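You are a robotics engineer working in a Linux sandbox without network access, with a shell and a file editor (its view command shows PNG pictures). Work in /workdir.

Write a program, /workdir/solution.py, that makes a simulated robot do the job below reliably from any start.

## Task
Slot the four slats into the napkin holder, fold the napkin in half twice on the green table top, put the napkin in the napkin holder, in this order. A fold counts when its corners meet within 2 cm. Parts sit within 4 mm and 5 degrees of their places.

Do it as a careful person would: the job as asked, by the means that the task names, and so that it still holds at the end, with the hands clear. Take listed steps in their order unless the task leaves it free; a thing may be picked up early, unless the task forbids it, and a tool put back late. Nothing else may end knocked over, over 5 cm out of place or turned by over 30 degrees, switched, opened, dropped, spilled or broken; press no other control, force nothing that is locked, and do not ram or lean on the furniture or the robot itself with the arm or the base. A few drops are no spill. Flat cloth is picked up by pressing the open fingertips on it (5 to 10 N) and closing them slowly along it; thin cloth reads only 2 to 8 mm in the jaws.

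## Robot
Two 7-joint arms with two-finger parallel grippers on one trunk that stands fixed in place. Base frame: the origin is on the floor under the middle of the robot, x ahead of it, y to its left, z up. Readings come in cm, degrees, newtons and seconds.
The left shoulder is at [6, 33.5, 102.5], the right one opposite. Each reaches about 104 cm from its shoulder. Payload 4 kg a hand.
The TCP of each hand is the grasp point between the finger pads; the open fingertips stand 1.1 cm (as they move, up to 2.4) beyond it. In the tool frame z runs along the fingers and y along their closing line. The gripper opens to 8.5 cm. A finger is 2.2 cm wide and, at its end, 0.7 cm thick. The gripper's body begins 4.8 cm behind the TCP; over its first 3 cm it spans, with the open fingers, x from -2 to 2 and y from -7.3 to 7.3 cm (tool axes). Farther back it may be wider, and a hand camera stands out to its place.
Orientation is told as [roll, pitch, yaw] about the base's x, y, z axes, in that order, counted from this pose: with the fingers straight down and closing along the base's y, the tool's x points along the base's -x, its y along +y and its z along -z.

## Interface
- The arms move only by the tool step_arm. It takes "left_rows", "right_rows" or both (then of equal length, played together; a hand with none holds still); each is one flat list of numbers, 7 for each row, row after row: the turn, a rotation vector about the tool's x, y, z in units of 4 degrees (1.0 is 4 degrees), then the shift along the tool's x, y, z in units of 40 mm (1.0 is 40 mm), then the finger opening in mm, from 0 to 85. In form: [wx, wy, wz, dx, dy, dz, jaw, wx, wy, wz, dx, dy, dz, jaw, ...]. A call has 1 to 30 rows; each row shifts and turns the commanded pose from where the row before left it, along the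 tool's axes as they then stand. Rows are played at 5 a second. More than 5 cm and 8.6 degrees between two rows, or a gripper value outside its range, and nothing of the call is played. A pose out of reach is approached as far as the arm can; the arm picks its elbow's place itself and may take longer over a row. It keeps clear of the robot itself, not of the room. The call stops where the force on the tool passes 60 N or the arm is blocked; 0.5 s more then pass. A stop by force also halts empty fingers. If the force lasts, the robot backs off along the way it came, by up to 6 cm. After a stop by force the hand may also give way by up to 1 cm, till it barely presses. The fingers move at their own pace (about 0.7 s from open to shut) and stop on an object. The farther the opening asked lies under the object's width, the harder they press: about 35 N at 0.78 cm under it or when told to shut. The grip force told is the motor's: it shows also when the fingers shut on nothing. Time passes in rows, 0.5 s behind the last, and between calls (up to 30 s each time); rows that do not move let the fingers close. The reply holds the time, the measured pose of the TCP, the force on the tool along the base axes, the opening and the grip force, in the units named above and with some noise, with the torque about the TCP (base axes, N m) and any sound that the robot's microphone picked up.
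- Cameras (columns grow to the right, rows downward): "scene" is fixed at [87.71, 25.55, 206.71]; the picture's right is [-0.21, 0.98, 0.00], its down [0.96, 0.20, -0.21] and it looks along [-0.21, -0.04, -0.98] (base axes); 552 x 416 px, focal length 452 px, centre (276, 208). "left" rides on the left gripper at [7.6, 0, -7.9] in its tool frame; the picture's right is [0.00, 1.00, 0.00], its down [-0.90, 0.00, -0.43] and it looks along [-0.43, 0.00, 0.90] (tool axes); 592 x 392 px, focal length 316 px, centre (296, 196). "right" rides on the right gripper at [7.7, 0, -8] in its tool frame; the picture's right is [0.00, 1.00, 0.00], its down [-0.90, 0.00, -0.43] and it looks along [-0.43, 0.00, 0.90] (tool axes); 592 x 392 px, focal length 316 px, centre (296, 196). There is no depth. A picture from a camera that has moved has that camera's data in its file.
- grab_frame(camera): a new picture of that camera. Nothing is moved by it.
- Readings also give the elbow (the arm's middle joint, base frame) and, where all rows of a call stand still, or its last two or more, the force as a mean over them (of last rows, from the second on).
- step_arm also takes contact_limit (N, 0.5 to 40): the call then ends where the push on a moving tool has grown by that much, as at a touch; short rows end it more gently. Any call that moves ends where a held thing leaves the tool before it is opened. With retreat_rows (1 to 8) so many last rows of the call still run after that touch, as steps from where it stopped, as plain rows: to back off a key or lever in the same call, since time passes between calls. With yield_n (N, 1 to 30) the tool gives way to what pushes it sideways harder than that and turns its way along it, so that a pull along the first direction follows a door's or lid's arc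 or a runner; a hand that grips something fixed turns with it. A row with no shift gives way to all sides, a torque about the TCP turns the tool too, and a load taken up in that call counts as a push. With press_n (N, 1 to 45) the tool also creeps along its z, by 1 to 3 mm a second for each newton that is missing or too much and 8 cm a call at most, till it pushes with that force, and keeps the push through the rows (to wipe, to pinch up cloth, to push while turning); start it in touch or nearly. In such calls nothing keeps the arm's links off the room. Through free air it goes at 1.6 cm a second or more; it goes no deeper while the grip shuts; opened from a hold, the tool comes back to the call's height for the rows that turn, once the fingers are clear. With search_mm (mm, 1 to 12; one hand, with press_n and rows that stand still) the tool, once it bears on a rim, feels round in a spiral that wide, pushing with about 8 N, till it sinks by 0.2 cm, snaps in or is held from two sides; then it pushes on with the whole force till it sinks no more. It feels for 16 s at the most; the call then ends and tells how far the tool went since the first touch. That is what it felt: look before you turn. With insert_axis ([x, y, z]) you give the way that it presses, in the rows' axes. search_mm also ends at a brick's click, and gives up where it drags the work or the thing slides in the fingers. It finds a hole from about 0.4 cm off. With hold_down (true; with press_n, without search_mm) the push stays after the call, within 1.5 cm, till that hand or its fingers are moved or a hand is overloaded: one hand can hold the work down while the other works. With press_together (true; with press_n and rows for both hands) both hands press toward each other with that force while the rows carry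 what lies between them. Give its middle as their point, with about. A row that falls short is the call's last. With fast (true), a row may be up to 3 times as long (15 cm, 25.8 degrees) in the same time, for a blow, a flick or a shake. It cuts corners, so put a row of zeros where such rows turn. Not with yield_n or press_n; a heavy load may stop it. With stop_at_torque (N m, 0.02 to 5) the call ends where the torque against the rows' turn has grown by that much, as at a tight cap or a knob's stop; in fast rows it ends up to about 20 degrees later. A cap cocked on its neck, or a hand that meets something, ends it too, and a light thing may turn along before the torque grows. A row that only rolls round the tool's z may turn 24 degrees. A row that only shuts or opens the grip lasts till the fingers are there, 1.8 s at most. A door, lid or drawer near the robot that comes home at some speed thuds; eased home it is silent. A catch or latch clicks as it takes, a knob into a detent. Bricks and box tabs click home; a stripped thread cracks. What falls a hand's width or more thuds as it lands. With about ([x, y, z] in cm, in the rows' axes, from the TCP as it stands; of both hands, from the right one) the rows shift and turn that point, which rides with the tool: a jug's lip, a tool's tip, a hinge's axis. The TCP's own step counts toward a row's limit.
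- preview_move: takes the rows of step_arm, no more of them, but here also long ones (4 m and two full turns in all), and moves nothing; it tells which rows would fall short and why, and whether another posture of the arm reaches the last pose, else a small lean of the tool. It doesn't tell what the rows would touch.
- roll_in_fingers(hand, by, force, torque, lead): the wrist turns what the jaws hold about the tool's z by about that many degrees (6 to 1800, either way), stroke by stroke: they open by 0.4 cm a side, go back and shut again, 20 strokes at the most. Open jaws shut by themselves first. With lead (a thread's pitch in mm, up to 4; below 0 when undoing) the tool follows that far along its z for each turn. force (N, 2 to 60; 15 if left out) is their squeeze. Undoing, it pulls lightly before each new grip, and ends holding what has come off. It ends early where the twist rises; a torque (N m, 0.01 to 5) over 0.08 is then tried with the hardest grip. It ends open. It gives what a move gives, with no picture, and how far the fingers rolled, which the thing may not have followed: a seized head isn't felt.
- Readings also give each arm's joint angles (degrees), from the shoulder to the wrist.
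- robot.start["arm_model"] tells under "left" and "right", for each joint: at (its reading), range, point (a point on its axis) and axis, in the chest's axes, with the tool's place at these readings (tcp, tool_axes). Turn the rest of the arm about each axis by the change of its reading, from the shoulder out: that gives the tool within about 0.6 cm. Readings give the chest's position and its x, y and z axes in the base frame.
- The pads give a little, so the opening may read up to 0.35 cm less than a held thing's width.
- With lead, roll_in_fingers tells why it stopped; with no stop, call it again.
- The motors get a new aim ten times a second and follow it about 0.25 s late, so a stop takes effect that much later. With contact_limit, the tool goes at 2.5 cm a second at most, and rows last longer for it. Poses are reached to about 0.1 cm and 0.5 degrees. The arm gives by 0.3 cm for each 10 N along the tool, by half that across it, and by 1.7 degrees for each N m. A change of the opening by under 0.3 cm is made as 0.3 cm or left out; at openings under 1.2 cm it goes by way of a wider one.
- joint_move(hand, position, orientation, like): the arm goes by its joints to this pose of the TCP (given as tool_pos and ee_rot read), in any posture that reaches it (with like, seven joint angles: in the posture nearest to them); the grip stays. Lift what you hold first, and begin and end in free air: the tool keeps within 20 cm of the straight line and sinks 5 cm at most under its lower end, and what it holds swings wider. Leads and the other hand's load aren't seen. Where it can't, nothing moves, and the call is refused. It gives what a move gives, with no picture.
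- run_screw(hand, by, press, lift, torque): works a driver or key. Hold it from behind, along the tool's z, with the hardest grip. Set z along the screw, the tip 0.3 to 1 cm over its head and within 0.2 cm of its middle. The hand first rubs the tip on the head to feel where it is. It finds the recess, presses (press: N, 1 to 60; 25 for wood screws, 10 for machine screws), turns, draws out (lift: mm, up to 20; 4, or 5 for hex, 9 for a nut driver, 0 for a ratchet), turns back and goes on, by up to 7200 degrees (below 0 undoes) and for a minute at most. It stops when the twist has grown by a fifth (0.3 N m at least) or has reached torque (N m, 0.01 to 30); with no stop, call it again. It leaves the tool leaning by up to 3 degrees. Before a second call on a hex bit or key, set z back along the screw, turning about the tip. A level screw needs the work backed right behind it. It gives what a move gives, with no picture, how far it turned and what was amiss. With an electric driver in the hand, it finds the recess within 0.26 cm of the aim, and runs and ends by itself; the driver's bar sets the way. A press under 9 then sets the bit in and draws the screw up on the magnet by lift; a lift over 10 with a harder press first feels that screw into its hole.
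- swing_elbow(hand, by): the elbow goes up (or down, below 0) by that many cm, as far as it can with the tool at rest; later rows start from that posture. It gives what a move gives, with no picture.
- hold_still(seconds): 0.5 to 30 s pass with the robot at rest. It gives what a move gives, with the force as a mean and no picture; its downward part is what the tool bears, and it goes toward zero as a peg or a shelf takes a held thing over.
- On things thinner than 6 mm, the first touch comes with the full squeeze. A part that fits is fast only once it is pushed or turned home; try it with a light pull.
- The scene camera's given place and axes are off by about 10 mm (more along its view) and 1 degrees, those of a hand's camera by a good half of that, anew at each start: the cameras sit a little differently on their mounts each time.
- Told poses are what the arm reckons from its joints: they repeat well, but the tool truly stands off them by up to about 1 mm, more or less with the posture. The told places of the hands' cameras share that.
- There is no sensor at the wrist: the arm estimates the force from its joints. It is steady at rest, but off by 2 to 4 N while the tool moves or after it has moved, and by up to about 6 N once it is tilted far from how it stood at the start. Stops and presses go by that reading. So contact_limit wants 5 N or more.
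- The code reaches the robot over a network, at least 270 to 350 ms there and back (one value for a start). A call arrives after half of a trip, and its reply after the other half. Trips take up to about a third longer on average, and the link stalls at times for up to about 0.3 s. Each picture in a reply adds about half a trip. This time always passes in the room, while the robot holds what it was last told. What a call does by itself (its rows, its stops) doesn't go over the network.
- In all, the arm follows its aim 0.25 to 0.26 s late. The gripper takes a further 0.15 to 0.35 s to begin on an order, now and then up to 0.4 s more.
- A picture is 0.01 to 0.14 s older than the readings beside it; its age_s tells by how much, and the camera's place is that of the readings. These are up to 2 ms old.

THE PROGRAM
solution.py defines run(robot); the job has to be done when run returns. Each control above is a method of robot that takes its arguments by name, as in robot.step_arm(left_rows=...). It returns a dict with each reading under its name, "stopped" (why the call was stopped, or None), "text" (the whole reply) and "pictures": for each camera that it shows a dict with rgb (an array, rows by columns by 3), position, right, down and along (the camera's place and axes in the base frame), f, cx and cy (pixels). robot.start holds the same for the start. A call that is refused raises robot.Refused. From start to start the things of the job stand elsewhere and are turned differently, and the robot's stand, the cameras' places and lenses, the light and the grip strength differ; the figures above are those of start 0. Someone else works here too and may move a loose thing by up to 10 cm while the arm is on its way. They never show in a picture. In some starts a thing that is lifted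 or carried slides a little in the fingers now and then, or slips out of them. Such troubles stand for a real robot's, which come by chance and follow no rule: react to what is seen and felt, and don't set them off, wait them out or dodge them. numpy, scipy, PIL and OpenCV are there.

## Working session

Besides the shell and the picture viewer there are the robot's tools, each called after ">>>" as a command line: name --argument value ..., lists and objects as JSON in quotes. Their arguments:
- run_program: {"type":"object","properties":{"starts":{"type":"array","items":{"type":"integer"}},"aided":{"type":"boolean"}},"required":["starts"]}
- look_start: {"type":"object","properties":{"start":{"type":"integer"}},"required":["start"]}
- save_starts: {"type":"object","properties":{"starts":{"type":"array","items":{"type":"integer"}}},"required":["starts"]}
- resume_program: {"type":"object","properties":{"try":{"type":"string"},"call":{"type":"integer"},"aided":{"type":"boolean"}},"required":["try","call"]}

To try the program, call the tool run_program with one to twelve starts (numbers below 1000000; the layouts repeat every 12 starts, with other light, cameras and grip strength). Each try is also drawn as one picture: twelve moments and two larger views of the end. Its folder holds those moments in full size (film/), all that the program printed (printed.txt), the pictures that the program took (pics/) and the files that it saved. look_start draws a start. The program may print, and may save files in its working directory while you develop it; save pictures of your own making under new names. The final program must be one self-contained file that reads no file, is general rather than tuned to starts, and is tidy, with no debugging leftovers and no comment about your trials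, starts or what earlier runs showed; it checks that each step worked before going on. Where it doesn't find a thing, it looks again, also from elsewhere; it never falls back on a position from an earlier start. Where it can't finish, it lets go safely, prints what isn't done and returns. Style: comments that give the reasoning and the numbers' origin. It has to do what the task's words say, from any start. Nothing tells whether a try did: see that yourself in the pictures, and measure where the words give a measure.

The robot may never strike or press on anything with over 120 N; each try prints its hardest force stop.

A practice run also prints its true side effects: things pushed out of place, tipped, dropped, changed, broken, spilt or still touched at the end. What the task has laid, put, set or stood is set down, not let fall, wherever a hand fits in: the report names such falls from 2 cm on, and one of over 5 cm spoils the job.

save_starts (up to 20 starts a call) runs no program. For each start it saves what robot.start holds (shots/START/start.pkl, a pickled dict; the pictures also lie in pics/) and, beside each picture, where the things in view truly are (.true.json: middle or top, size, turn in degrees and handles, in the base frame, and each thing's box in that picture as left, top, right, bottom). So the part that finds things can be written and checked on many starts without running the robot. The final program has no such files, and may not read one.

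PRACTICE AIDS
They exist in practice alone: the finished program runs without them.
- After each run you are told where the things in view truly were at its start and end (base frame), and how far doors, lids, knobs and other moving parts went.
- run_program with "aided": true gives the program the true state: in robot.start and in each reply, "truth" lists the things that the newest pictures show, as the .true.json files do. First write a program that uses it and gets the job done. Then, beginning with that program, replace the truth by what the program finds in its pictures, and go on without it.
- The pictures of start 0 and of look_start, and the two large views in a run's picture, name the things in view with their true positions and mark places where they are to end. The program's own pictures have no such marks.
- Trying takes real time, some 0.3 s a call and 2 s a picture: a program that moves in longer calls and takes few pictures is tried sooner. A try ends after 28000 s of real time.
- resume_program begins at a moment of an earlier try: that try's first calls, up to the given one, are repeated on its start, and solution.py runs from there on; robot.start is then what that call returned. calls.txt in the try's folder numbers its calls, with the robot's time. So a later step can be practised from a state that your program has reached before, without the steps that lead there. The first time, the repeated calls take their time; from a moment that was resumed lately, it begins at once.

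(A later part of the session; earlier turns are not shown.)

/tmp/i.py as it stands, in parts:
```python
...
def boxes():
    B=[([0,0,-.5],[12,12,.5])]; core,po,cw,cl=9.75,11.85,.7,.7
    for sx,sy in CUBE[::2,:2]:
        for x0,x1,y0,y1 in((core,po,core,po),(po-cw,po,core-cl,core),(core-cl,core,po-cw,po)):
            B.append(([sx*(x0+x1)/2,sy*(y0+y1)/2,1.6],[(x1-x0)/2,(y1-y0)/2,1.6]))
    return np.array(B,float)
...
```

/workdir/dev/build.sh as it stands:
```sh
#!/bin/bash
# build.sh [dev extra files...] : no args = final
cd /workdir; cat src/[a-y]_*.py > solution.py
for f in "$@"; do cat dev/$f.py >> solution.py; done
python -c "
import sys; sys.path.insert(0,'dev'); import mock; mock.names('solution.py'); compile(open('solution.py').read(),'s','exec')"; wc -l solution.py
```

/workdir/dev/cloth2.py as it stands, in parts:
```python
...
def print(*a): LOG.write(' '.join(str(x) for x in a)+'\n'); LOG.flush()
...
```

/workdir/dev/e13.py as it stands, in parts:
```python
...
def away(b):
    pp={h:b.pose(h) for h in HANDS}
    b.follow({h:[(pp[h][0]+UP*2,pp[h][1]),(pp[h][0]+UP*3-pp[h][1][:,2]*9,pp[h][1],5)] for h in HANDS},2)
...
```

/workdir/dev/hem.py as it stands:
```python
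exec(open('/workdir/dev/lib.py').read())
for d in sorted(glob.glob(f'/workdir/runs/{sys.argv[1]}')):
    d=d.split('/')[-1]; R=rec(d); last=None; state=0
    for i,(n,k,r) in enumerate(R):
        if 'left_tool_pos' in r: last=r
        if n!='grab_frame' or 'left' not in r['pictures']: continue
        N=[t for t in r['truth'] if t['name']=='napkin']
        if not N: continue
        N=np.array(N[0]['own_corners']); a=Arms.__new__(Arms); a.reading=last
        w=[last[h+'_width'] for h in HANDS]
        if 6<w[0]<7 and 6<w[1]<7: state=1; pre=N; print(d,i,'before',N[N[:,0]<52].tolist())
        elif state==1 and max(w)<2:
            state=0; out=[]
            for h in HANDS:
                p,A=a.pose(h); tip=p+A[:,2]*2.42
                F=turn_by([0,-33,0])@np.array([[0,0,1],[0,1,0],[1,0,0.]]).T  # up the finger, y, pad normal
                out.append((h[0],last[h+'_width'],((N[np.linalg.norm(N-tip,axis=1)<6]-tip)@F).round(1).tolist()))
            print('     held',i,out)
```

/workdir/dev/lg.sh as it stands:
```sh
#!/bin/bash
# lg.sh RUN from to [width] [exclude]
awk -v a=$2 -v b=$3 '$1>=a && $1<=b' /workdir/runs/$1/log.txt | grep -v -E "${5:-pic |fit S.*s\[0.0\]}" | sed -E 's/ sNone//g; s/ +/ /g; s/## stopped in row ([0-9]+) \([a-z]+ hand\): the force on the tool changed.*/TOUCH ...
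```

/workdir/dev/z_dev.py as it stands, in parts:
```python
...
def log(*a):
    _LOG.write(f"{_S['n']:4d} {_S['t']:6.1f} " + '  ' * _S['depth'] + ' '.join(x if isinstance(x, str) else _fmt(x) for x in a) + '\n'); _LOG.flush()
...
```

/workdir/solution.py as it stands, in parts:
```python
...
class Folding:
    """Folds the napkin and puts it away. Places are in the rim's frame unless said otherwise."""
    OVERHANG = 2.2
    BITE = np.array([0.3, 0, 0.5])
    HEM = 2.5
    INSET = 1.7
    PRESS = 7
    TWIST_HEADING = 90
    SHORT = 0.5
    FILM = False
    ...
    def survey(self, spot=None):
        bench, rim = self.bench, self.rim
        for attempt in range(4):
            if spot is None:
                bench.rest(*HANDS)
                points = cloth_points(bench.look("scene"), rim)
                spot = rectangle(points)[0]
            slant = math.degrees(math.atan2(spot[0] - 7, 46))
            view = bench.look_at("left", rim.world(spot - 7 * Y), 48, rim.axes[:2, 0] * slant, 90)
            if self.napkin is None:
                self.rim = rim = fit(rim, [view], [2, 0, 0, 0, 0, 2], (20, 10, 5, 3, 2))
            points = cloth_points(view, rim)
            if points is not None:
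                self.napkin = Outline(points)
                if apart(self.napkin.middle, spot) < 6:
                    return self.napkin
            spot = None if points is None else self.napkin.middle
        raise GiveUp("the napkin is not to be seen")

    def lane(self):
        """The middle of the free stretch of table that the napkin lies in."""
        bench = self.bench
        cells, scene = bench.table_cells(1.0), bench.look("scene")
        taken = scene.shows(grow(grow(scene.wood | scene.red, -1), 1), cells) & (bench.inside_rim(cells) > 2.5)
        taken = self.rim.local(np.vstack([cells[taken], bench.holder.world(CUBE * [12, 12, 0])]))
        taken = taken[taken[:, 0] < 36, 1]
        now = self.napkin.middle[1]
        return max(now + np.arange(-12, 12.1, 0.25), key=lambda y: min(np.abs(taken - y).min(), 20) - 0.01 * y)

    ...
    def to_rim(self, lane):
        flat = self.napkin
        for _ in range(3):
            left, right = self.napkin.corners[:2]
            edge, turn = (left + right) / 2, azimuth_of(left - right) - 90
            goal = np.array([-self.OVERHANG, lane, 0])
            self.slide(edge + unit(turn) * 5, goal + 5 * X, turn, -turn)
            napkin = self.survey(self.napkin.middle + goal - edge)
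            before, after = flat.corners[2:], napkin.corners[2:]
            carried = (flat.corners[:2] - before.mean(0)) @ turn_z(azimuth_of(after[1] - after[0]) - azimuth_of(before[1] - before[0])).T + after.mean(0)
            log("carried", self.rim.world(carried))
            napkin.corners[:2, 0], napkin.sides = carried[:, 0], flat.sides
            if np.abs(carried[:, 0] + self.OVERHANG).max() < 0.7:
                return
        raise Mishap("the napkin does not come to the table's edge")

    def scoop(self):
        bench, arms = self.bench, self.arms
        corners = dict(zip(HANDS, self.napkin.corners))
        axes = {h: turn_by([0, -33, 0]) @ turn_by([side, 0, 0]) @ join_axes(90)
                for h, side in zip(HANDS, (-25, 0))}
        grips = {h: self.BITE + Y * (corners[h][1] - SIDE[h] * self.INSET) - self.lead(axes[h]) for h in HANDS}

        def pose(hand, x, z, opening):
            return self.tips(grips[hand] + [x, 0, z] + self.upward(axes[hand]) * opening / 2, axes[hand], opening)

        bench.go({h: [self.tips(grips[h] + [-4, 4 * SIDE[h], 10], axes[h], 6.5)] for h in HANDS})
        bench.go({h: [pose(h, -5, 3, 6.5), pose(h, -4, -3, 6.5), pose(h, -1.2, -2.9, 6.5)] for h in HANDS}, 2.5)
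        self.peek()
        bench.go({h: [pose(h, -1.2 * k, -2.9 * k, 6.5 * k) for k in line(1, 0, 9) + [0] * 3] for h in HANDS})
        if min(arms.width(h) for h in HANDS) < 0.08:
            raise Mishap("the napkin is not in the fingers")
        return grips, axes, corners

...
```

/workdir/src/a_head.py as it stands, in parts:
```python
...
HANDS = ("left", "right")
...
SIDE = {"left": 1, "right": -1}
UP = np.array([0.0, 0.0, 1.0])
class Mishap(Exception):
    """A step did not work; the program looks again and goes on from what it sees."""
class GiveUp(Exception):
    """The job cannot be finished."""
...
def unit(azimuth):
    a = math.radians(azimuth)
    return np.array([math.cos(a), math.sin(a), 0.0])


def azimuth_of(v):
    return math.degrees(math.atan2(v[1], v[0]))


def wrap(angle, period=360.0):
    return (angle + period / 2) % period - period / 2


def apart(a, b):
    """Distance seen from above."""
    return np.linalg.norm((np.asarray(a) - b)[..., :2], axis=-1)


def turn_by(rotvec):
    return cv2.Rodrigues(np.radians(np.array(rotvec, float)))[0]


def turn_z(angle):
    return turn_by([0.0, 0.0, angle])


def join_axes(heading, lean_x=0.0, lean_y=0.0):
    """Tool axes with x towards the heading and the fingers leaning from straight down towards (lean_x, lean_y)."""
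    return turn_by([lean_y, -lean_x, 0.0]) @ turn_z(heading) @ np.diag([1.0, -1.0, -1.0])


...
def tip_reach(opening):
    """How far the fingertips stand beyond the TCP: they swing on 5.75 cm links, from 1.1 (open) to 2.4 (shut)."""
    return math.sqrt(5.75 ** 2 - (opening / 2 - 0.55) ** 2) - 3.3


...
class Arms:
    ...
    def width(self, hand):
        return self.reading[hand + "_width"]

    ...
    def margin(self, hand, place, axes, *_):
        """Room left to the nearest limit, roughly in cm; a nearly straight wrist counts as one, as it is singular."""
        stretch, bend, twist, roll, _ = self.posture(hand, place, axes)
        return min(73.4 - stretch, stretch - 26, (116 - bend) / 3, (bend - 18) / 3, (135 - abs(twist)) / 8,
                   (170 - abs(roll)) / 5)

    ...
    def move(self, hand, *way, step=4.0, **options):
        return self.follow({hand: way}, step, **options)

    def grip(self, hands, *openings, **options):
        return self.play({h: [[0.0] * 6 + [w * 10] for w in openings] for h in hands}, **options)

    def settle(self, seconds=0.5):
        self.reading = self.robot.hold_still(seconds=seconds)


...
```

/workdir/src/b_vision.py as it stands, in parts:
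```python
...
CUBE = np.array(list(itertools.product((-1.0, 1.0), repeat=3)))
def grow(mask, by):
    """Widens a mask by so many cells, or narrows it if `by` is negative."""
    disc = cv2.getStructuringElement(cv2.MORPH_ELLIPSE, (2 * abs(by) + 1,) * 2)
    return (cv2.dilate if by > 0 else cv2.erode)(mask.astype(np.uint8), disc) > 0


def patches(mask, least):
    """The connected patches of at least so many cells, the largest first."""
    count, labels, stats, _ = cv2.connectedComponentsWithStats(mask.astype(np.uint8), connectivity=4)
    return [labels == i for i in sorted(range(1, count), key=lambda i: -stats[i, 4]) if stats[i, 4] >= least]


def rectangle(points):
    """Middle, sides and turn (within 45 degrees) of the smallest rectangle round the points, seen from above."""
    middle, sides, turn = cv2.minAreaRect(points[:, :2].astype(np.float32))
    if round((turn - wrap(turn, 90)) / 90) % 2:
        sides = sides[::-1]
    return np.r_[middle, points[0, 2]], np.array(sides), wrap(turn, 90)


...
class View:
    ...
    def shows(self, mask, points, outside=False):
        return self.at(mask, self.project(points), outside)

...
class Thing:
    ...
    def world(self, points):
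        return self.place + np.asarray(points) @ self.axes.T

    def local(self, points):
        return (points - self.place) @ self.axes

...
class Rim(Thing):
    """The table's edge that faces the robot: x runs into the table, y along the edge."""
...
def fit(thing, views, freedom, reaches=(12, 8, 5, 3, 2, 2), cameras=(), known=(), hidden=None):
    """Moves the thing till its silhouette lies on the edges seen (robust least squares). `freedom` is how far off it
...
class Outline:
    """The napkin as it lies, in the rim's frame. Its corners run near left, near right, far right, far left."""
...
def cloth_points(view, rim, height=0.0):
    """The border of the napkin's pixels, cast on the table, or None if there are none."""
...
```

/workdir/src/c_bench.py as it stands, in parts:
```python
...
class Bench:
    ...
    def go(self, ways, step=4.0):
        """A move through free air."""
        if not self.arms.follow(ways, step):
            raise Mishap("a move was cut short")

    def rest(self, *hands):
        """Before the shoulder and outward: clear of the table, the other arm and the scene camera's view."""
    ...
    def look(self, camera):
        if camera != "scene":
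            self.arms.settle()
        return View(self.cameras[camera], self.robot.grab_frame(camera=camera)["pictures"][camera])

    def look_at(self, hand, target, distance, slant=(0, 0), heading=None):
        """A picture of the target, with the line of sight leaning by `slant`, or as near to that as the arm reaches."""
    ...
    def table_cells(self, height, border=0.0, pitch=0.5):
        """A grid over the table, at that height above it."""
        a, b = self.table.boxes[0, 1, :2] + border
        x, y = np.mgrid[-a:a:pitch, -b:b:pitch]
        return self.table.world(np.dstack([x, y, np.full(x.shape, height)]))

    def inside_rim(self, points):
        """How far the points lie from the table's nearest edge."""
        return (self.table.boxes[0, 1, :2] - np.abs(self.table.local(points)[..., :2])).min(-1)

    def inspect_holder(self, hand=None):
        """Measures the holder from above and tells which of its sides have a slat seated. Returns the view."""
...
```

```bash
cd /workdir; cat > src/e_napkin.py <<'E'


# ---------------------------------------------------------------- napkin

X, Y = np.eye(3)[:2]


def line(start, end, pitch):
    """Points from start (left out) to end, one for each row: `pitch` cm a row sets the pace."""
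    start, end = np.array(start, float), np.array(end, float)
    return list(np.linspace(start, end, math.ceil(np.linalg.norm(end - start) / pitch) + 1)[1:])


class Hem:
    """How the two hands hold the napkin's near edge. The fingers lean 33 degrees away from the robot, as far as the
    elbows allow at the rim, and close across the cloth. A hand's lean to the side only turns its pads in their own
    plane; the left one needs that to keep its wrist bent and to leave room for the right one's camera."""
    LEAN = 33
    BITE = np.array([0.3, 0.0, 0.5])  # where the fingertips meet: the lower one just clears the rim on its way there

    def __init__(self, napkin):
        self.corners = dict(zip(HANDS, napkin.corners))
        self.middle = napkin.corners[:2].mean(0) * Y
        self.length = self.BITE[0] - napkin.corners[:2, 0].mean()
        self.hanging = napkin.sides[0] - 0.8 - self.length  # the outline's bulges and blur add 0.8 cm
        self.side = {"left": -15 if napkin.sides[1] > 24 else -25, "right": 0}
        self.offset = {}
        for hand, side in self.side.items():
            # The pads, 1.1 cm to either side, keep off the very corner, which droops most and would be doubled over.
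            inset = 1.7 + self.length * abs(math.sin(math.radians(side)))
            lead = turn_by([0, -self.LEAN, 0]) @ -UP * 1.1 * abs(math.sin(math.radians(side)))
            self.offset[hand] = Y * (self.corners[hand][1] - SIDE[hand] * inset) - self.middle - lead

    def axes(self, hand, lean=LEAN, side=0):
        return turn_by([0, -lean, 0]) @ turn_by([self.side[hand] + side, 0, 0]) @ join_axes(90)


class Folding:
    """Folds the napkin and puts it away. Places are in the rim's frame unless said otherwise."""
    PRESS = 6
    OVERHANG = (1.9, 2.0, 2.3)
    AIM = ({"left": [1.1, 0.1, 0], "right": [0.5, -0.1, 0]}, {"left": [0.3, 0.4, 0], "right": [0.3, 0.2, 0]})

    def __init__(self, bench):
        self.bench, self.arms = bench, bench.arms
        self.rim = Rim(bench.table.world([1 - bench.table.boxes[0, 1, 0], 0, 0]), bench.table.axes)
        self.napkin = None

    def tips(self, point, axes, opening=0.0):
        """The pose that has the fingertips at this point."""
        axes = self.rim.axes @ axes
        return self.rim.world(point) - axes[:, 2] * tip_reach(opening), axes, opening

    def survey(self, spot=None):
        bench, rim = self.bench, self.rim
        for attempt in range(4):
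            if spot is None:
                bench.rest(*HANDS)
                points = cloth_points(bench.look("scene"), rim)
                spot = rectangle(points)[0]
            slant = math.degrees(math.atan2(spot[0] - 7, 46))
            view = bench.look_at("left", rim.world(spot - 7 * Y), 48, rim.axes[:2, 0] * slant, 90)
            if self.napkin is None:
                self.rim = rim = fit(rim, [view], [2, 0, 0, 0, 0, 2], (20, 10, 5, 3, 2))
            points = cloth_points(view, rim)
            if points is not None:
                self.napkin = Outline(points)
                if apart(self.napkin.middle, spot) < 6:
                    return self.napkin
            spot = None if points is None else self.napkin.middle
        raise GiveUp("the napkin is not to be seen")

    def check_unmoved(self):
        """Bare table shows within the outline if the napkin was moved while the hands were on their way."""
        napkin = self.napkin
        inner = napkin.corners + 2.2 * np.array([unit(napkin.turn + a) for a in (-45, 45, 135, -135)])
        ring = np.vstack([line(a, b, 1.0) for a, b in zip(inner, np.roll(inner, 1, axis=0))])
        scene = self.bench.look("scene")
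        bare = scene.shows(grow(scene.green, -1), self.rim.world(ring)).mean()
        log("bare", bare)
        if bare > 0.08:
            raise Mishap("the napkin has been moved")

    def lane(self):
        """The middle of the free stretch of table that the napkin lies in."""
        bench = self.bench
        cells, scene = bench.table_cells(1.0), bench.look("scene")
        taken = scene.shows(grow(grow(scene.wood | scene.red, -1), 1), cells) & (bench.inside_rim(cells) > 2.5)
        taken = self.rim.local(np.vstack([cells[taken], bench.holder.world(CUBE * [12, 12, 0])]))
        taken = taken[taken[:, 0] < 36, 1]
        now = self.napkin.middle[1]
        return max(now + np.arange(-12, 12.1, 0.25), key=lambda y: min(np.abs(taken - y).min(), 20) - 0.01 * y)

    def slide(self, start, end, heading, turn):
        bench, arms = self.bench, self.arms
        bench.go({"left": [self.tips(start + UP * z, join_axes(heading), 8.5) for z in (8, 3)]})
        bench.go({"left": [self.tips(start + UP * 0.5, join_axes(heading), 8.5)]}, 1.0)
        self.check_unmoved()
        arms.grip(["left"], *[8.5] * 6, press_n=self.PRESS)
        depth = arms.pose("left")[0][2] - self.tips(start, join_axes(heading), 8.5)[0][2]
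        way = [self.tips(key[:3] + UP * depth, join_axes(heading + key[3] * 5), 8.5)
               for key in line([*start, 0], [*end, turn / 5], 0.8)]
        arms.move("left", *way, way[-1], press_n=self.PRESS)
        bench.go({"left": [self.tips(end + UP * z, join_axes(heading + turn), 8.5) for z in (1.5, 4, 9)]})

    def to_rim(self, lane, overhang):
        flat = self.napkin
        for _ in range(3):
            left, right = self.napkin.corners[:2]
            edge, turn = (left + right) / 2, azimuth_of(left - right) - 90
            goal = np.array([-overhang, edge[1] + np.clip(lane - edge[1], -2, 2), 0])
            self.slide(edge + unit(turn) * 5, goal + 5 * X, turn, -turn)
            napkin = self.survey(self.napkin.middle + goal - edge)
            before, after = flat.corners[2:], napkin.corners[2:]
            turned = turn_z(azimuth_of(after[1] - after[0]) - azimuth_of(before[1] - before[0]))
            carried = (flat.corners[:2] - before.mean(0)) @ turned.T + after.mean(0)
            log("carried", self.rim.world(carried))
            napkin.corners[:2, 0], napkin.sides = carried[:, 0], flat.sides
            if np.abs(carried[:, 0] + overhang).max() < 0.7:
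                return
        raise Mishap("the napkin does not come to the table's edge")

    def scoop(self):
        bench, arms, hem = self.bench, self.arms, Hem(self.napkin)

        def pose(hand, x, z, opening):
            """With the lower fingertip that far from the bite."""
            axes = hem.axes(hand)
            return self.tips(hem.middle + hem.BITE + hem.offset[hand] + [x, 0, z] + axes[:, 1] * opening / 2, axes, opening)

        bench.go({h: [self.tips(hem.middle + hem.offset[h] + [-4, 4 * SIDE[h], 10], hem.axes(h), 6.5)] for h in HANDS})
        self.check_unmoved()
        bench.go({h: [pose(h, -5, 3, 6.5), pose(h, -4, -4, 6.5), pose(h, -1.2, -3.9, 6.5)] for h in HANDS}, 2.5)
        self.peek()
        bench.go({h: [pose(h, -1.0, -3.2, 6.5)] + [pose(h, -1.0 * k, -2.9 * k, 6.5 * k) for k in [*np.linspace(0.9, 0, 10), 0, 0, 0]] for h in HANDS})
        if min(arms.width(h) for h in HANDS) < 0.08:
            raise Mishap("the napkin is not in the fingers")
        return hem

    def peek(self):
        pass

    def bottom_corner(self, hand, expected):
        view = self.bench.look(hand)
        x, y = np.mgrid[-5:5:0.1, -4:4:0.1]
        cells = expected + np.dstack([x, y, 0.1 + 0 * x])
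        cloth = view.shows(~view.green & ~view.wood & ~view.red & ~grow(view.dark & ~view.blue, 2), self.rim.world(cells))
        found = patches(grow(grow(cloth & (cells[..., 0] > 0.7), -3), 5) & cloth, 150)
        if not found:
            return None
        cells = cells[found[0]]
        return np.mean([cells[np.argmax(cells @ [-a, b * SIDE[hand], 0])] for a, b in ((1, 0.45), (0.45, 1))], axis=0)

    def fold(self, folds, lane):
        bench, arms, hem = self.bench, self.arms, self.scoop()
        landing = (7.5, 5.5)[folds]

        def carry(keys):
            bench.go({h: [self.tips(key + hem.offset[h], hem.axes(h)) for key in keys] for h in HANDS})

        start, lifted = hem.middle + hem.BITE, hem.middle + [3, 0, 18]
        hung, laid = np.array([[landing - 3.5, lane, hem.hanging + 2], [landing + 18, lane, hem.hanging - 17.65]])
        hover = np.array([landing + hem.length + 4, lane, 4.5])
        carry(line(start, lifted, 2) + line(lifted, hung, 2))
        arms.settle(1.0)
        self.peek()
        carry(line(hung, laid, 1.3))
        carry([laid + (hover - laid) * t + (UP - X) * 2.8 * t * (1 - t) for t in np.linspace(0.1, 1, 10)])
        ways = {}
        for hand in HANDS:
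            expected = np.array([landing, lane + hem.corners[hand][1] - hem.middle[1], 0])
            corner = self.bottom_corner(hand, expected)
            log("corner", hand, self.rim.world(expected), corner is not None and self.rim.world(corner))
            corner = expected if corner is None else corner
            goal = (corner - hem.corners[hand]) * [1, 1, 0] + start + 0.3 * UP + self.AIM[folds][hand]
            ways[hand] = [self.tips(p + hem.offset[hand], hem.axes(hand))
                          for p in [*np.linspace(hover, goal + 1.2 * UP, 6)[1:], goal + 0.6 * UP, goal]]
        bench.go(ways)
        self.peek()
        ways = {}
        for hand in HANDS:
            place, turned = arms.pose(hand)
            place, back = place + turned[:, 1] * 0.8, -self.rim.axes[:, 0]
            ways[hand] = [(place + back * d, turned, 1.6) for d in (0, 0, 0, 1, 2, 3, 4)] + [
                (place + back * 5 + UP * 2, turned, 5), (place + back * 3 + UP * 10, turned, 5)]
        bench.go(ways)
        self.survey(np.array([landing + 8, lane, 0]))

    def put_away(self):
        bench, arms, holder = self.bench, self.arms, self.bench.holder
        hem = self.scoop()
        turn = wrap(azimuth_of(holder.axes[:, 0]) + 5, 90) - 5
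        far, hanging = unit(turn), hem.hanging

        def poses(keys):
            ways = {h: [] for h in HANDS}
            for hand, (*point, share) in itertools.product(HANDS, keys):
                tip = point + turn_z(turn * share) @ hem.offset[hand]
                axes = turn_z(turn * share) @ hem.axes(hand, hem.LEAN - 21 * share, 7 * share)
                outward = unit(azimuth_of(tip - arms.shoulder[hand]))
                for extra in range(40):
                    leaning = turn_by(np.cross(outward, UP) * extra) @ axes
                    pose = tip - leaning[:, 2] * tip_reach(0), leaning, 0
                    if arms.margin(hand, *pose) > 1:
                        break
                ways[hand].append(pose)
            return ways

        start = [*self.rim.world(hem.middle + hem.BITE), 0]
        lifted = [*self.rim.world(hem.middle + [6, 0, hanging + 7.5]), 0]
        hinge = holder.place + far * ((hanging + hem.length) / 2 - 0.3)
        over, landed = [*hinge + UP * (hanging + 6), 1], [*hinge + UP * (hanging + 0.5), 1]
        arc = [[*hinge + (UP * math.cos(a) - far * math.sin(a)) * hanging * (1 - 0.08 * math.sin(2 * a)) + UP * 0.8, 1]
               for a in np.radians(np.linspace(8, 90, 16))]
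        bench.go(poses(line(start, lifted, 1.8) + line(lifted, over, 1.8)))
        arms.settle(1.0)
        self.peek()
        bench.go(poses(line(over, landed, 1.2) + arc))
        self.peek()
        now = {h: arms.pose(h) for h in HANDS}
        bench.go({h: [(place + axes[:, 1] * 0.4 - axes[:, 2] * d - far * min(d, 2) * 0.5, axes, 1.6) for d in (0, 0, 0, 0.6, 1.2, 2, 3, 4, 8, 12)]
                  for h, (place, axes) in now.items()})

    def run(self):
        self.survey()
        lane = self.lane()
        log("lane", lane, self.rim.place, azimuth_of(self.rim.axes[:, 0]))
        self.to_rim(lane, self.OVERHANG[0])
        self.fold(0, lane)
        self.slide(self.napkin.middle, np.array([17.5, lane, 0]), 90 + self.napkin.turn, -93 - self.napkin.turn)
        self.survey(np.array([17, lane, 0]))
        self.to_rim(lane, self.OVERHANG[1])
        self.fold(1, lane - 5)
        self.to_rim(lane - 3, self.OVERHANG[2])
        self.put_away()
        self.bench.inspect_holder()
E
cat > /tmp/t.py <<'E'
exec(open('/workdir/dev/lib.py').read())
print(turn_by([0,-33,0])@join_axes(90), turn_by([0,-33,0]) @ -UP)
E
python /tmp/t.py
cat > dev/var.py <<'E'
SLATS = False
VARIANT = {}
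E
dev/build.sh z_dev cl var
```

```text
[[ 0.    0.84  0.54]
 [ 1.   -0.    0.  ]
 [ 0.    0.54 -0.84]] [ 0.54  0.   -0.84]
UNDEFINED _F in _brief
1451 solution.py
```

>>> run_program --starts '[12,13,19,21]' --aided true

```text
start 12: the program ran to its end; ended at 269 s after 126 calls; force stops 0; side effects: nh napkin is still touched; picture: runs/024_start12/film.png
truly, at the start (base frame, cm): napkin holder middle [66.6, -10.3, 76.1], turned -163.0 degrees; side slat middle [60.1, 56.7, 76.6], turned -126.0 degrees; side slat middle [62.8, 54.7, 76.6], turned -126.0 degrees; side slat middle [65.6, 52.7, 76.6], turned -126.0 degrees; side slat middle [68.3, 50.7, 76.6], turned -126.0 degrees; napkin middle [67.0, 25.1, 74.0], its own corners [[51.0, 42.4, 74.1], [50.0, 10.1, 74.1], [82.2, 8.5, 74.1], [83.2, 40.8, 74.1]], 100% lying open; green table top top [79.8, 25.0, 74.0], turned -90.0 degrees; napkin holder top [66.6, -10.3, 75.0], turned -163.0 degrees; slotted block middle [64.2, 53.7, 74.9], turned -126.0 degrees
truly, at the end (base frame, cm): napkin holder middle [66.6, -10.3, 76.1], turned -163.0 degrees; side slat middle [60.1, 56.7, 76.6], turned -126.0 degrees; side slat middle [62.8, 54.7, 76.6], turned -126.0 degrees; side slat middle [65.6, 52.7, 76.6], turned -126.0 degrees; side slat middle [68.3, 50.7, 76.6], turned -126.0 degrees; napkin middle [57.1, 20.1, 74.4], its own corners [[50.6, 29.2, 74.1], [52.1, 29.0, 74.4], [51.0, 29.1, 74.3], [49.8, 28.6, 74.1]], 26% lying open; green table top top [79.8, 25.0, 74.0], turned -90.0 degrees; napkin holder top [66.6, -10.3, 75.0], turned -163.0 degrees; slotted block middle [64.2, 53.7, 74.9], turned -126.0 degrees
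Not finished: the napkin is not in the fingers

start 13: the program ran to its end; ended at 273 s after 125 calls; force stops 0; side effects: nh napkin is still touched; picture: runs/024_start13/film.png
truly, at the start (base frame, cm): napkin holder middle [68.3, -7.4, 76.1], turned 18.0 degrees; side slat middle [57.0, 60.3, 76.6], turned -104.0 degrees; side slat middle [60.3, 59.5, 76.6], turned -104.0 degrees; side slat middle [63.6, 58.7, 76.6], turned -104.0 degrees; side slat middle [66.9, 57.9, 76.6], turned -104.0 degrees; napkin middle [74.6, 28.8, 74.0], its own corners [[58.4, 45.9, 74.1], [57.7, 13.6, 74.1], [90.0, 12.3, 74.1], [90.6, 44.6, 74.1]], 100% lying open; green table top top [79.8, 30.0, 74.0], turned -90.0 degrees; napkin holder top [68.3, -7.4, 75.0], turned 18.0 degrees; slotted block middle [62.0, 59.1, 74.9], turned -104.0 degrees
truly, at the end (base frame, cm): napkin holder middle [68.3, -7.4, 76.1], turned 18.0 degrees; side slat middle [57.0, 60.3, 76.6], turned -104.0 degrees; side slat middle [60.3, 59.5, 76.6], turned -104.0 degrees; side slat middle [63.6, 58.7, 76.6], turned -104.0 degrees; side slat middle [66.9, 57.9, 76.6], turned -104.0 degrees; napkin middle [57.0, 21.3, 74.5], its own corners [[50.5, 30.2, 74.1], [51.6, 29.3, 74.5], [50.4, 30.0, 74.3], [50.0, 30.3, 74.1]], 26% lying open; green table top top [79.8, 30.0, 74.0], turned -90.0 degrees; napkin holder top [68.3, -7.4, 75.0], turned 18.0 degrees; slotted block middle [62.0, 59.1, 74.9], turned -104.0 degrees
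Not finished: the napkin is not in the fingers

start 19: the program ran to its end; ended at 266 s after 126 calls; force stops 0; side effects: nh napkin is still touched; picture: runs/024_start19/film.png
truly, at the start (base frame, cm): napkin holder middle [74.7, -11.8, 76.1], turned 75.0 degrees; side slat middle [63.4, 54.6, 76.6], turned -97.0 degrees; side slat middle [66.8, 54.1, 76.6], turned -97.0 degrees; side slat middle [70.2, 53.7, 76.6], turned -97.0 degrees; side slat middle [73.5, 53.3, 76.6], turned -97.0 degrees; napkin middle [67.2, 26.1, 74.0], its own corners [[51.0, 43.3, 74.1], [50.3, 11.0, 74.1], [82.6, 9.7, 74.1], [83.2, 42.0, 74.1]], 100% lying open; green table top top [79.8, 25.0, 74.0], turned -90.0 degrees; napkin holder top [74.7, -11.8, 75.0], turned 75.0 degrees; slotted block middle [68.5, 53.9, 74.9], turned -97.0 degrees
truly, at the end (base frame, cm): napkin holder middle [74.7, -11.8, 76.1], turned 75.0 degrees; side slat middle [63.4, 54.6, 76.6], turned -97.0 degrees; side slat middle [66.8, 54.1, 76.6], turned -97.0 degrees; side slat middle [70.2, 53.7, 76.6], turned -97.0 degrees; side slat middle [73.5, 53.3, 76.6], turned -97.0 degrees; napkin middle [56.9, 17.4, 74.5], its own corners [[50.8, 26.6, 74.1], [51.1, 25.6, 74.6], [50.3, 26.1, 74.3], [50.0, 25.9, 74.1]], 26% lying open; green table top top [79.8, 25.0, 74.0], turned -90.0 degrees; napkin holder top [74.7, -11.8, 75.0], turned 75.0 degrees; slotted block middle [68.5, 53.9, 74.9], turned -97.0 degrees
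Not finished: the napkin is not in the fingers

start 21: the program ran to its end; ended at 322 s after 141 calls; force stops 0; side effects: none; picture: runs/024_start21/film.png
truly, at the start (base frame, cm): napkin holder middle [72.5, -11.8, 76.1], turned -162.0 degrees; side slat middle [57.9, 57.2, 76.6], turned -74.0 degrees; side slat middle [61.1, 58.1, 76.6], turned -74.0 degrees; side slat middle [64.4, 59.1, 76.6], turned -74.0 degrees; side slat middle [67.7, 60.0, 76.6], turned -74.0 degrees; napkin middle [70.3, 24.9, 74.0], its own corners [[53.8, 41.9, 74.1], [53.6, 9.5, 74.1], [85.9, 8.6, 74.1], [86.2, 41.0, 74.1]], 100% lying open; green table top top [79.8, 25.0, 74.0], turned -90.0 degrees; napkin holder top [72.5, -11.8, 75.0], turned -162.0 degrees; slotted block middle [62.8, 58.6, 74.9], turned -74.0 degrees
truly, at the end (base frame, cm): napkin holder middle [72.5, -11.8, 76.1], turned -162.0 degrees; side slat middle [57.9, 57.2, 76.6], turned -74.0 degrees; side slat middle [61.1, 58.1, 76.6], turned -74.0 degrees; side slat middle [64.4, 59.1, 76.6], turned -74.0 degrees; side slat middle [67.7, 60.0, 76.6], turned -74.0 degrees; napkin middle [69.3, -20.6, 76.1], its own corners [[64.9, -11.6, 75.6], [63.9, -14.2, 76.5], [65.0, -11.2, 75.1], [64.4, -10.9, 75.3]], 17% lying open; green table top top [79.8, 25.0, 74.0], turned -90.0 degrees; napkin holder top [72.5, -11.8, 75.0], turned -162.0 degrees; blue cased muffin middle [48.3, -61.5, 77.1], turned -129.0 degrees; slotted block middle [62.8, 58.6, 74.9], turned -74.0 degrees; muffin board middle [60.3, -69.5, 74.4], turned -90.0 degrees
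```

```bash
cd /workdir; python dev/cs.py '024*'; python dev/hem.py '024*'; grep -h bare runs/024*/log.txt | awk '{printf "%s ", $4}'
```

```text
== 024_start12
  31 72.2 variant 0 None
    59 left seen-exp [ 0.4 -0. ] true-seen [[-0.1, -0.1]]
    61 right seen-exp [ 0.3 -0.6] true-seen [[0.1, -0.1]]
   69 fold [-0.1,0.6] [0.0,0.8] top 75.6 s[17.2,33.5] t-1.2 f0.92
   78 slide [0.6,0.0] [0.9,0.0] top 75.6 s[32.9,17.0] t-1.3 f0.92
   87 slide [0.5,0.1] [0.8,0.0] top 75.6 s[33.3,17.1] t-0.3 f0.91
    101 left seen-exp [-1.1 -0.4] true-seen [[0.3, 0.1], [-0.3, -0.6]]
    103 right seen-exp [ 0.5 -0.7] true-seen []
   111 fold max 2.3 [[-0.2,0.2],[1.1,0.3],[0.0,0.1],[-1.0,-0.6]] top 76.6 s[17.1,16.8] t9.3 f0.90
   120 slide max 2.4 [[-0.2,0.2],[1.2,0.1],[0.1,0.1],[-1.0,-0.5]] top 76.5 s[17.1,16.8] t-1.7 f0.91
  126 269.0 !! Mishap the napkin is not in the fingers [_run:1446, run:1333, put_away:1289, scoop:1235]
== 024_start13
  30 72.9 variant 1 None
    58 left seen-exp [-2.6 -1.8] true-seen [[-0.0, -0.0]]
    60 right seen-exp [-0.7 -2.2] true-seen [[0.1, 0.0]]
   68 fold [0.7,0.4] [0.8,0.7] top 75.7 s[17.5,33.4] t2.0 f0.91
   77 slide [0.4,-0.7] [0.7,-0.8] top 75.7 s[33.2,17.0] t-0.5 f0.92
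   86 slide [0.4,-0.7] [0.7,-0.8] top 75.7 s[33.4,17.2] t1.0 f0.92
    100 left seen-exp [-2.1 -1.9] true-seen [[0.4, -0.2], [-0.1, -0.0]]
    102 right seen-exp [ 0.3 -1.8] true-seen []
   110 fold max 1.8 [[-0.2,0.2],[1.0,-0.4],[-0.3,0.1],[-0.7,0.2]] top 77.1 s[16.4,17.5] t10.8 f0.90
   119 slide max 1.8 [[-0.1,0.2],[0.9,-0.6],[-0.3,0.1],[-0.5,0.3]] top 77.1 s[16.5,17.5] t-0.3 f0.90
  125 272.9 !! Mishap the napkin is not in the fingers [_run:1446, run:1333, put_away:1289, scoop:1235]
== 024_start19
  31 71.7 variant 7 None
    59 left seen-exp [-0.6  0.3] true-seen [[0.1, 0.1]]
    61 right seen-exp [-1.2 -0.2] true-seen [[0.1, -0.0]]
   69 fold [-0.4,-0.2] [0.6,0.1] top 75.7 s[17.1,33.1] t-1.3 f0.92
   78 slide [-0.3,0.4] [0.1,-0.6] top 75.7 s[32.9,17.1] t-0.8 f0.91
   87 slide [-0.2,0.3] [0.1,-0.6] top 75.7 s[33.1,17.0] t0.8 f0.92
    101 left seen-exp [-2.  -1.2] true-seen [[0.5, 0.3], [-0.5, -0.5]]
    103 right seen-exp [-0.1 -1.4] true-seen []
   111 fold max 1.4 [[0.3,0.7],[0.7,-0.5],[-0.3,-0.1],[-0.6,-0.2]] top 77.5 s[16.9,16.7] t9.4 f0.91
   120 slide max 1.5 [[0.4,0.7],[0.6,-0.5],[-0.4,-0.0],[-0.7,-0.1]] top 77.5 s[16.8,16.7] t-0.1 f0.92
  126 265.9 !! Mishap the napkin is not in the fingers [_run:1446, run:1333, put_away:1289, scoop:1235]
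== 024_start21
  31 72.8 variant 9 None
    59 left seen-exp [-1.8 -0.6] true-seen [[0.1, -0.0]]
    61 right seen-exp [-0.4 -0.9] true-seen [[-0.1, -0.3]]
   69 fold [1.0,0.9] [-0.1,1.2] top 75.7 s[17.3,33.5] t-0.0 f0.93
   78 slide [0.9,-1.1] [1.3,0.1] top 75.6 s[33.1,17.2] t0.3 f0.93
   87 slide [0.9,-1.0] [1.2,0.1] top 75.7 s[33.4,17.2] t0.9 f0.92
    101 left seen-exp [-1.2 -0. ] true-seen [[0.2, -0.7], [0.1, -0.1]]
    103 right seen-exp [ 0.7 -0.3] true-seen []
   111 fold max 2.7 [[-0.7,-0.2],[1.6,-0.1],[-0.1,-0.1],[-1.0,0.3]] top 76.2 s[16.9,17.5] t4.3 f0.90
   120 slide max 2.6 [[-0.6,-0.1],[1.6,-0.2],[-0.0,-0.1],[-0.8,0.4]] top 76.2 s[16.9,17.5] t0.0 f0.90
   140 put_away max 3.5 [[0.3,0.4],[-0.7,-2.2],[0.4,0.8],[-0.2,1.1]] top 78.1 
024_start12 49 before [[48.3, 41.1, 73.5], [48.2, 8.8, 73.6]]
     held 54 [('l', 0.17, [[1.8, 2.6, -0.1]]), ('r', 0.17, [[2.2, -1.4, 0.1]])]
024_start12 91 before [[49.5, 32.6, 74.2], [48.5, 32.5, 74.1]]
     held 96 [('l', 0.2, [[0.9, 2.4, -0.0], [1.4, 2.3, -0.1]]), ('r', 0.2, [])]
024_start12 124 before [[51.2, 29.3, 74.1], [51.5, 29.2, 74.4], [50.2, 28.7, 74.1]]
024_start13 48 before [[49.4, 44.3, 74.1], [47.9, 12.1, 73.5]]
     held 53 [('l', 0.16, [[0.5, 2.8, -0.5]]), ('r', 0.16, [[2.5, -1.2, 0.0]])]
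024_start13 90 before [[51.3, 35.2, 74.2], [50.5, 36.0, 74.1]]
     held 95 [('l', 0.2, [[0.8, 1.6, -0.1], [1.2, 2.4, -0.1]]), ('r', 0.2, [])]
024_start13 123 before [[50.9, 30.2, 74.0], [50.8, 30.1, 74.5], [50.5, 30.3, 74.1]]
024_start19 49 before [[47.8, 41.2, 73.2], [48.2, 8.9, 73.5]]
     held 54 [('l', 0.15, [[2.3, 2.5, -0.0]]), ('r', 0.15, [[2.2, -1.4, 0.0]])]
024_start19 91 before [[49.9, 30.6, 74.2], [48.9, 30.9, 74.1]]
     held 96 [('l', 0.2, [[1.0, 2.0, 0.1], [1.2, 2.4, 0.1]]), ('r', 0.24, [])]
024_start19 124 before [[51.4, 26.7, 74.1], [51.5, 25.5, 74.5], [50.7, 26.1, 74.3], [50.3, 26.1, 74.1]]
024_start21 49 before [[48.9, 40.3, 74.0], [48.3, 8.0, 73.6]]
     held 54 [('l', 0.16, [[1.2, 2.9, 0.0]]), ('r', 0.16, [[2.1, -1.2, -0.1]])]
024_start21 91 before [[51.7, 31.4, 74.2], [49.1, 31.2, 74.1]]
     held 96 [('l', 0.19, [[0.5, 2.4, 0.1], [1.6, 2.3, -0.0]]), ('r', 0.19, [])]
024_start21 124 before [[50.0, 27.9, 74.1], [50.8, 27.9, 74.3], [49.9, 28.5, 74.1]]
     held 130 [('l', 0.24, [[0.7, 2.4, -0.7], [-2.5, 2.4, -1.2], [0.1, 2.7, -0.8], [0.8, 3.1, -0.7]]), ('r', 0.27, [])]
0.00 0.00 0.00 0.00 0.00 0.00 0.00 0.00 0.00 0.00 0.00 0.00 0.00 0.00 0.00 0.00 0.00 0.00 0.00 0.00 0.00 0.00 0.00 0.00 0.00 0.00 0.00 0.00 
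```

```bash
cd /workdir; dev/lg.sh 024_start21 121 142 230 'fit' | sed -E 's/ (si|na|sl)\[[^ ]*//g' | grep -v 'pic right' | cut -c1-210; python - <<'E'
import cv2,numpy as np,glob
fs=sorted(glob.glob(f'runs/024_start21/pics/*.png'),key=lambda f:int(f.split('/')[-1].split('_')[0]))
a=[cv2.resize(cv2.imread(f),(390,258),interpolation=cv2.INTER_AREA) for f in [fs[-9]]+fs[-7:]]
cv2.imwrite('z.png',np.clip(np.vstack([np.hstack(a[:4]),np.hstack(a[4:])])*1.2,0,255).astype(np.uint8))
E
```

```text
 121 261.9 mv 22 l[44.62,29.99,85.69][82,31,-26] F[0.5,-0.1,-0.4] w6.51 j[-101,38,38] r[44.68,9.6,85.35][90,33,0] F[-0.3,-1.5,-2.1] w6.51 j[36,31,-1]
 122 261.9 pic scene N[[47.9,27.5,73.6],[50.1,27.4,74.4],[48.5,27.5,74.3],[47.7,28.0,73.7]] top76.2
 122 261.9 bare 0.00
 123 264.9 mv 8 l[50.58,25.94,74.27][83,31,-26] F[-0.4,0.1,-0.2] w6.51 j[-130,47,60] r[50.75,13.77,74.05][90,33,0] F[-0.7,-1.2,-1.9] w6.51 j[36,24,-3]
 124 264.9 pic left N[[50.0,27.9,74.1],[52.9,27.6,74.5],[50.8,27.9,74.3],[49.9,28.5,74.1]] top76.2
 126 269.5 mv 14 l[48.73,26.41,76.9][82,31,-27] F[0.1,-1.6,3.6] w0.24 j[-127,46,58] r[48.83,13.63,76.67][90,33,0] F[-0.7,-1.4,0.0] w0.35 j[35,27,-4]
 127 278.8 mv 30 l[62.83,15.25,97.25][91,26,-20] F[-1.3,-0.3,-0.9] w0.24 j[-148,-30,50] r[64.21,2.77,97.17][97,25,5] F[-0.9,-1.0,-2.3] w0.27 j[17,49,52]
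 128 282.5 mv 14 l[77.36,-4.03,97.01][106,18,-15] F[-0.7,-0.4,-0.3] w0.24 j[-146,-76,42] r[81.16,-15.84,97.02][109,15,12] F[0.5,-0.6,-1.9] w0.27 j[7,79,96]
 130 284.4 pic left N[[77.2,-2.2,95.0],[78.5,-2.2,92.1],[77.4,-1.9,94.5],[77.1,-1.5,95.1]] top97.4
 132 290.6 mv 21 l[64.27,-8.06,78.58][106,17,-14] F[-0.9,-1.0,-0.2] w0.24 j[-141,-37,15] r[68.41,-20.12,78.64][109,9,11] F[0.1,-0.6,2.8] w0.27 j[8,41,96]
 133 290.6 pic left N[[64.1,-6.3,76.5],[67.8,-6.8,75.6],[64.3,-5.9,76.1],[64.0,-5.7,76.5]] top79.2
 135 294.5 mv 10 l[60.27,-5.28,89.8][106,17,-14] F[0.1,0.0,-1.0] w1.57 j[-145,-44,16] r[65.76,-22.42,90.02][109,9,10] F[-0.3,-1.4,-3.4] w1.59 j[6,53,97]
 135 294.5 > inspect_holder
 136 298.7 mv 17 l[39.06,55.45,99.5][50,0,0] F[-0.4,0.0,-1.8] w8.48 j[-148,-75,132]
 137 313.0 @@ joint_move {hand:left, position:[39.06, 55.45, 99.50], orientation:[0.10, -0.20, -130.00], like:[-33.70, 25.00, 0.00, 90.00, 0.00, 66.40 ..7]} 
 138 315.1 mv 6 r[71.67,-15.27,100.51][78,5,25] F[-0.7,-1.4,-3.2] w8.48 j[-8,78,69]
 140 316.4 < inspect_holder view
 141 321.9 mv 20 r[39.0,-55.48,99.33][-50,0,0] F[0.7,-0.5,-0.9] w8.48 j[-5,66,-10]
 141 321.9 end
```

View /workdir/z.png

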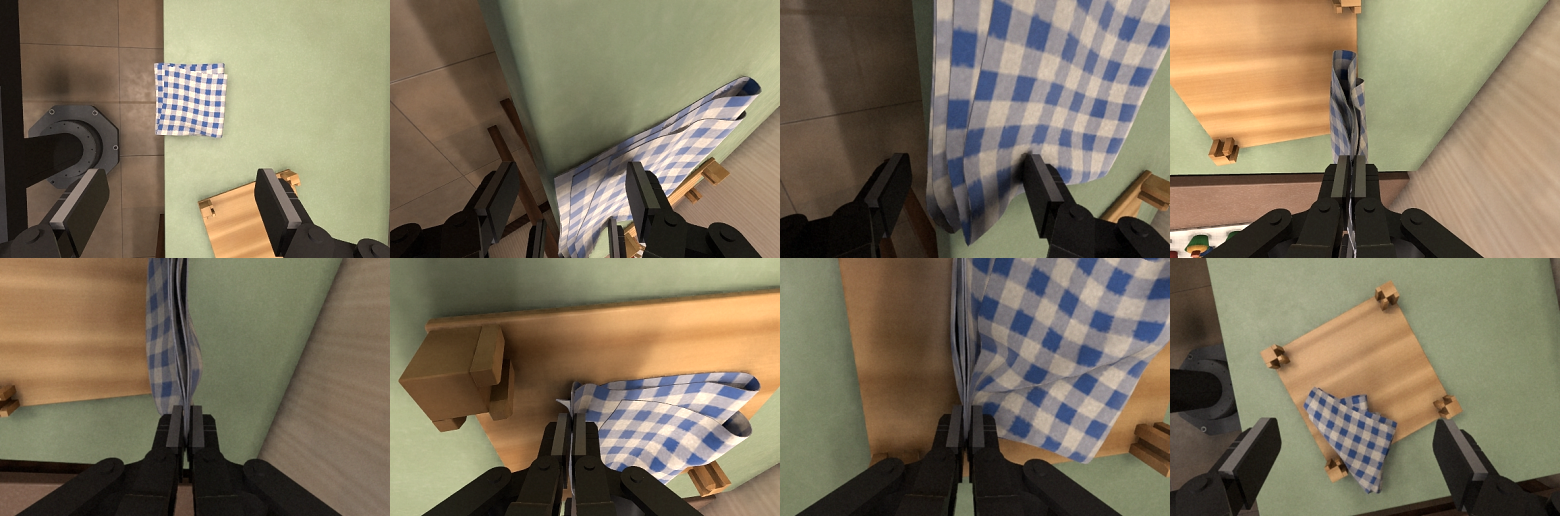

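```bash
cd /workdir; python - <<'E'
s=open('src/e_napkin.py').read()
a=s.index("        bench.go({h: [self.tips(hem.middle + hem.offset[h] + [-4"); b=s.index("        if min(arms.width(h) for h in HANDS) < 0.08")
s=s[:a]+'''        bench.go({h: [self.tips(hem.middle + hem.offset[h] + [-4, 4 * SIDE[h], 10], hem.axes(h), 8.0)] for h in HANDS})
        self.check_unmoved()
        bench.go({h: [pose(h, -5, 3, 8.0), pose(h, -4, -2.8, 8.0), pose(h, -1.2, -2.8, 8.0)] for h in HANDS}, 2.5)
        self.peek()
        bench.go({h: [pose(h, -1.2 * k, -2.8 * k, 8.0 * k) for k in [*np.linspace(0.92, 0, 12), 0, 0, 0]] for h in HANDS})
'''+s[b:]
a=s.index("            place, back = place + turned[:, 1] * 0.8"); b=s.index("        bench.go(ways)\n        self.survey(np.array([landing + 8")
s=s[:a]+'''            ways[hand] = [(place + turned[:, 1] * opening / 2 - self.rim.axes[:, 0] * back + UP * up, turned, opening)
                          for opening, back, up in [(1.6, 0, 0)] * 4 + [(2.6, 1, 0), (3.6, 2, 0), (4.6, 3, 0), (5, 4, 0), (5, 6, 1), (5, 5, 9)]]
'''+s[b:]
a=s.index("        bench.go({h: [(place + axes[:, 1] * 0.4"); b=s.index("    def run(self):")
s=s[:a]+'''        bench.go({h: [(place + axes[:, 1] * 0.4 - axes[:, 2] * up, axes, opening)
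                      for opening, up in [(1.6, 0)] * 3 + [(2.6, 0.3), (3.6, 0.6), (3.6, 0.9), (3.6, 1.2), (4.2, 2), (5, 3), (6, 4), (6, 8), (6, 14)]]
                  for h, (place, axes) in now.items()})

'''+s[b:]
s=s.replace('OVERHANG = (1.9, 2.0, 2.3)','OVERHANG = (1.9, 2.2, 2.5)')
s=s.replace('({"left": [1.1, 0.1, 0], "right": [0.5, -0.1, 0]}, {"left": [0.3, 0.4, 0], "right": [0.3, 0.2, 0]})','({"left": [1.1, -0.1, 0], "right": [0.5, -0.4, 0]}, {"left": [0.2, 0.3, 0], "right": [0.2, 0.1, 0]})')
open('src/e_napkin.py','w').write(s)
E
dev/build.sh z_dev cl var
```

```text
UNDEFINED _F in _brief
1451 solution.py
```

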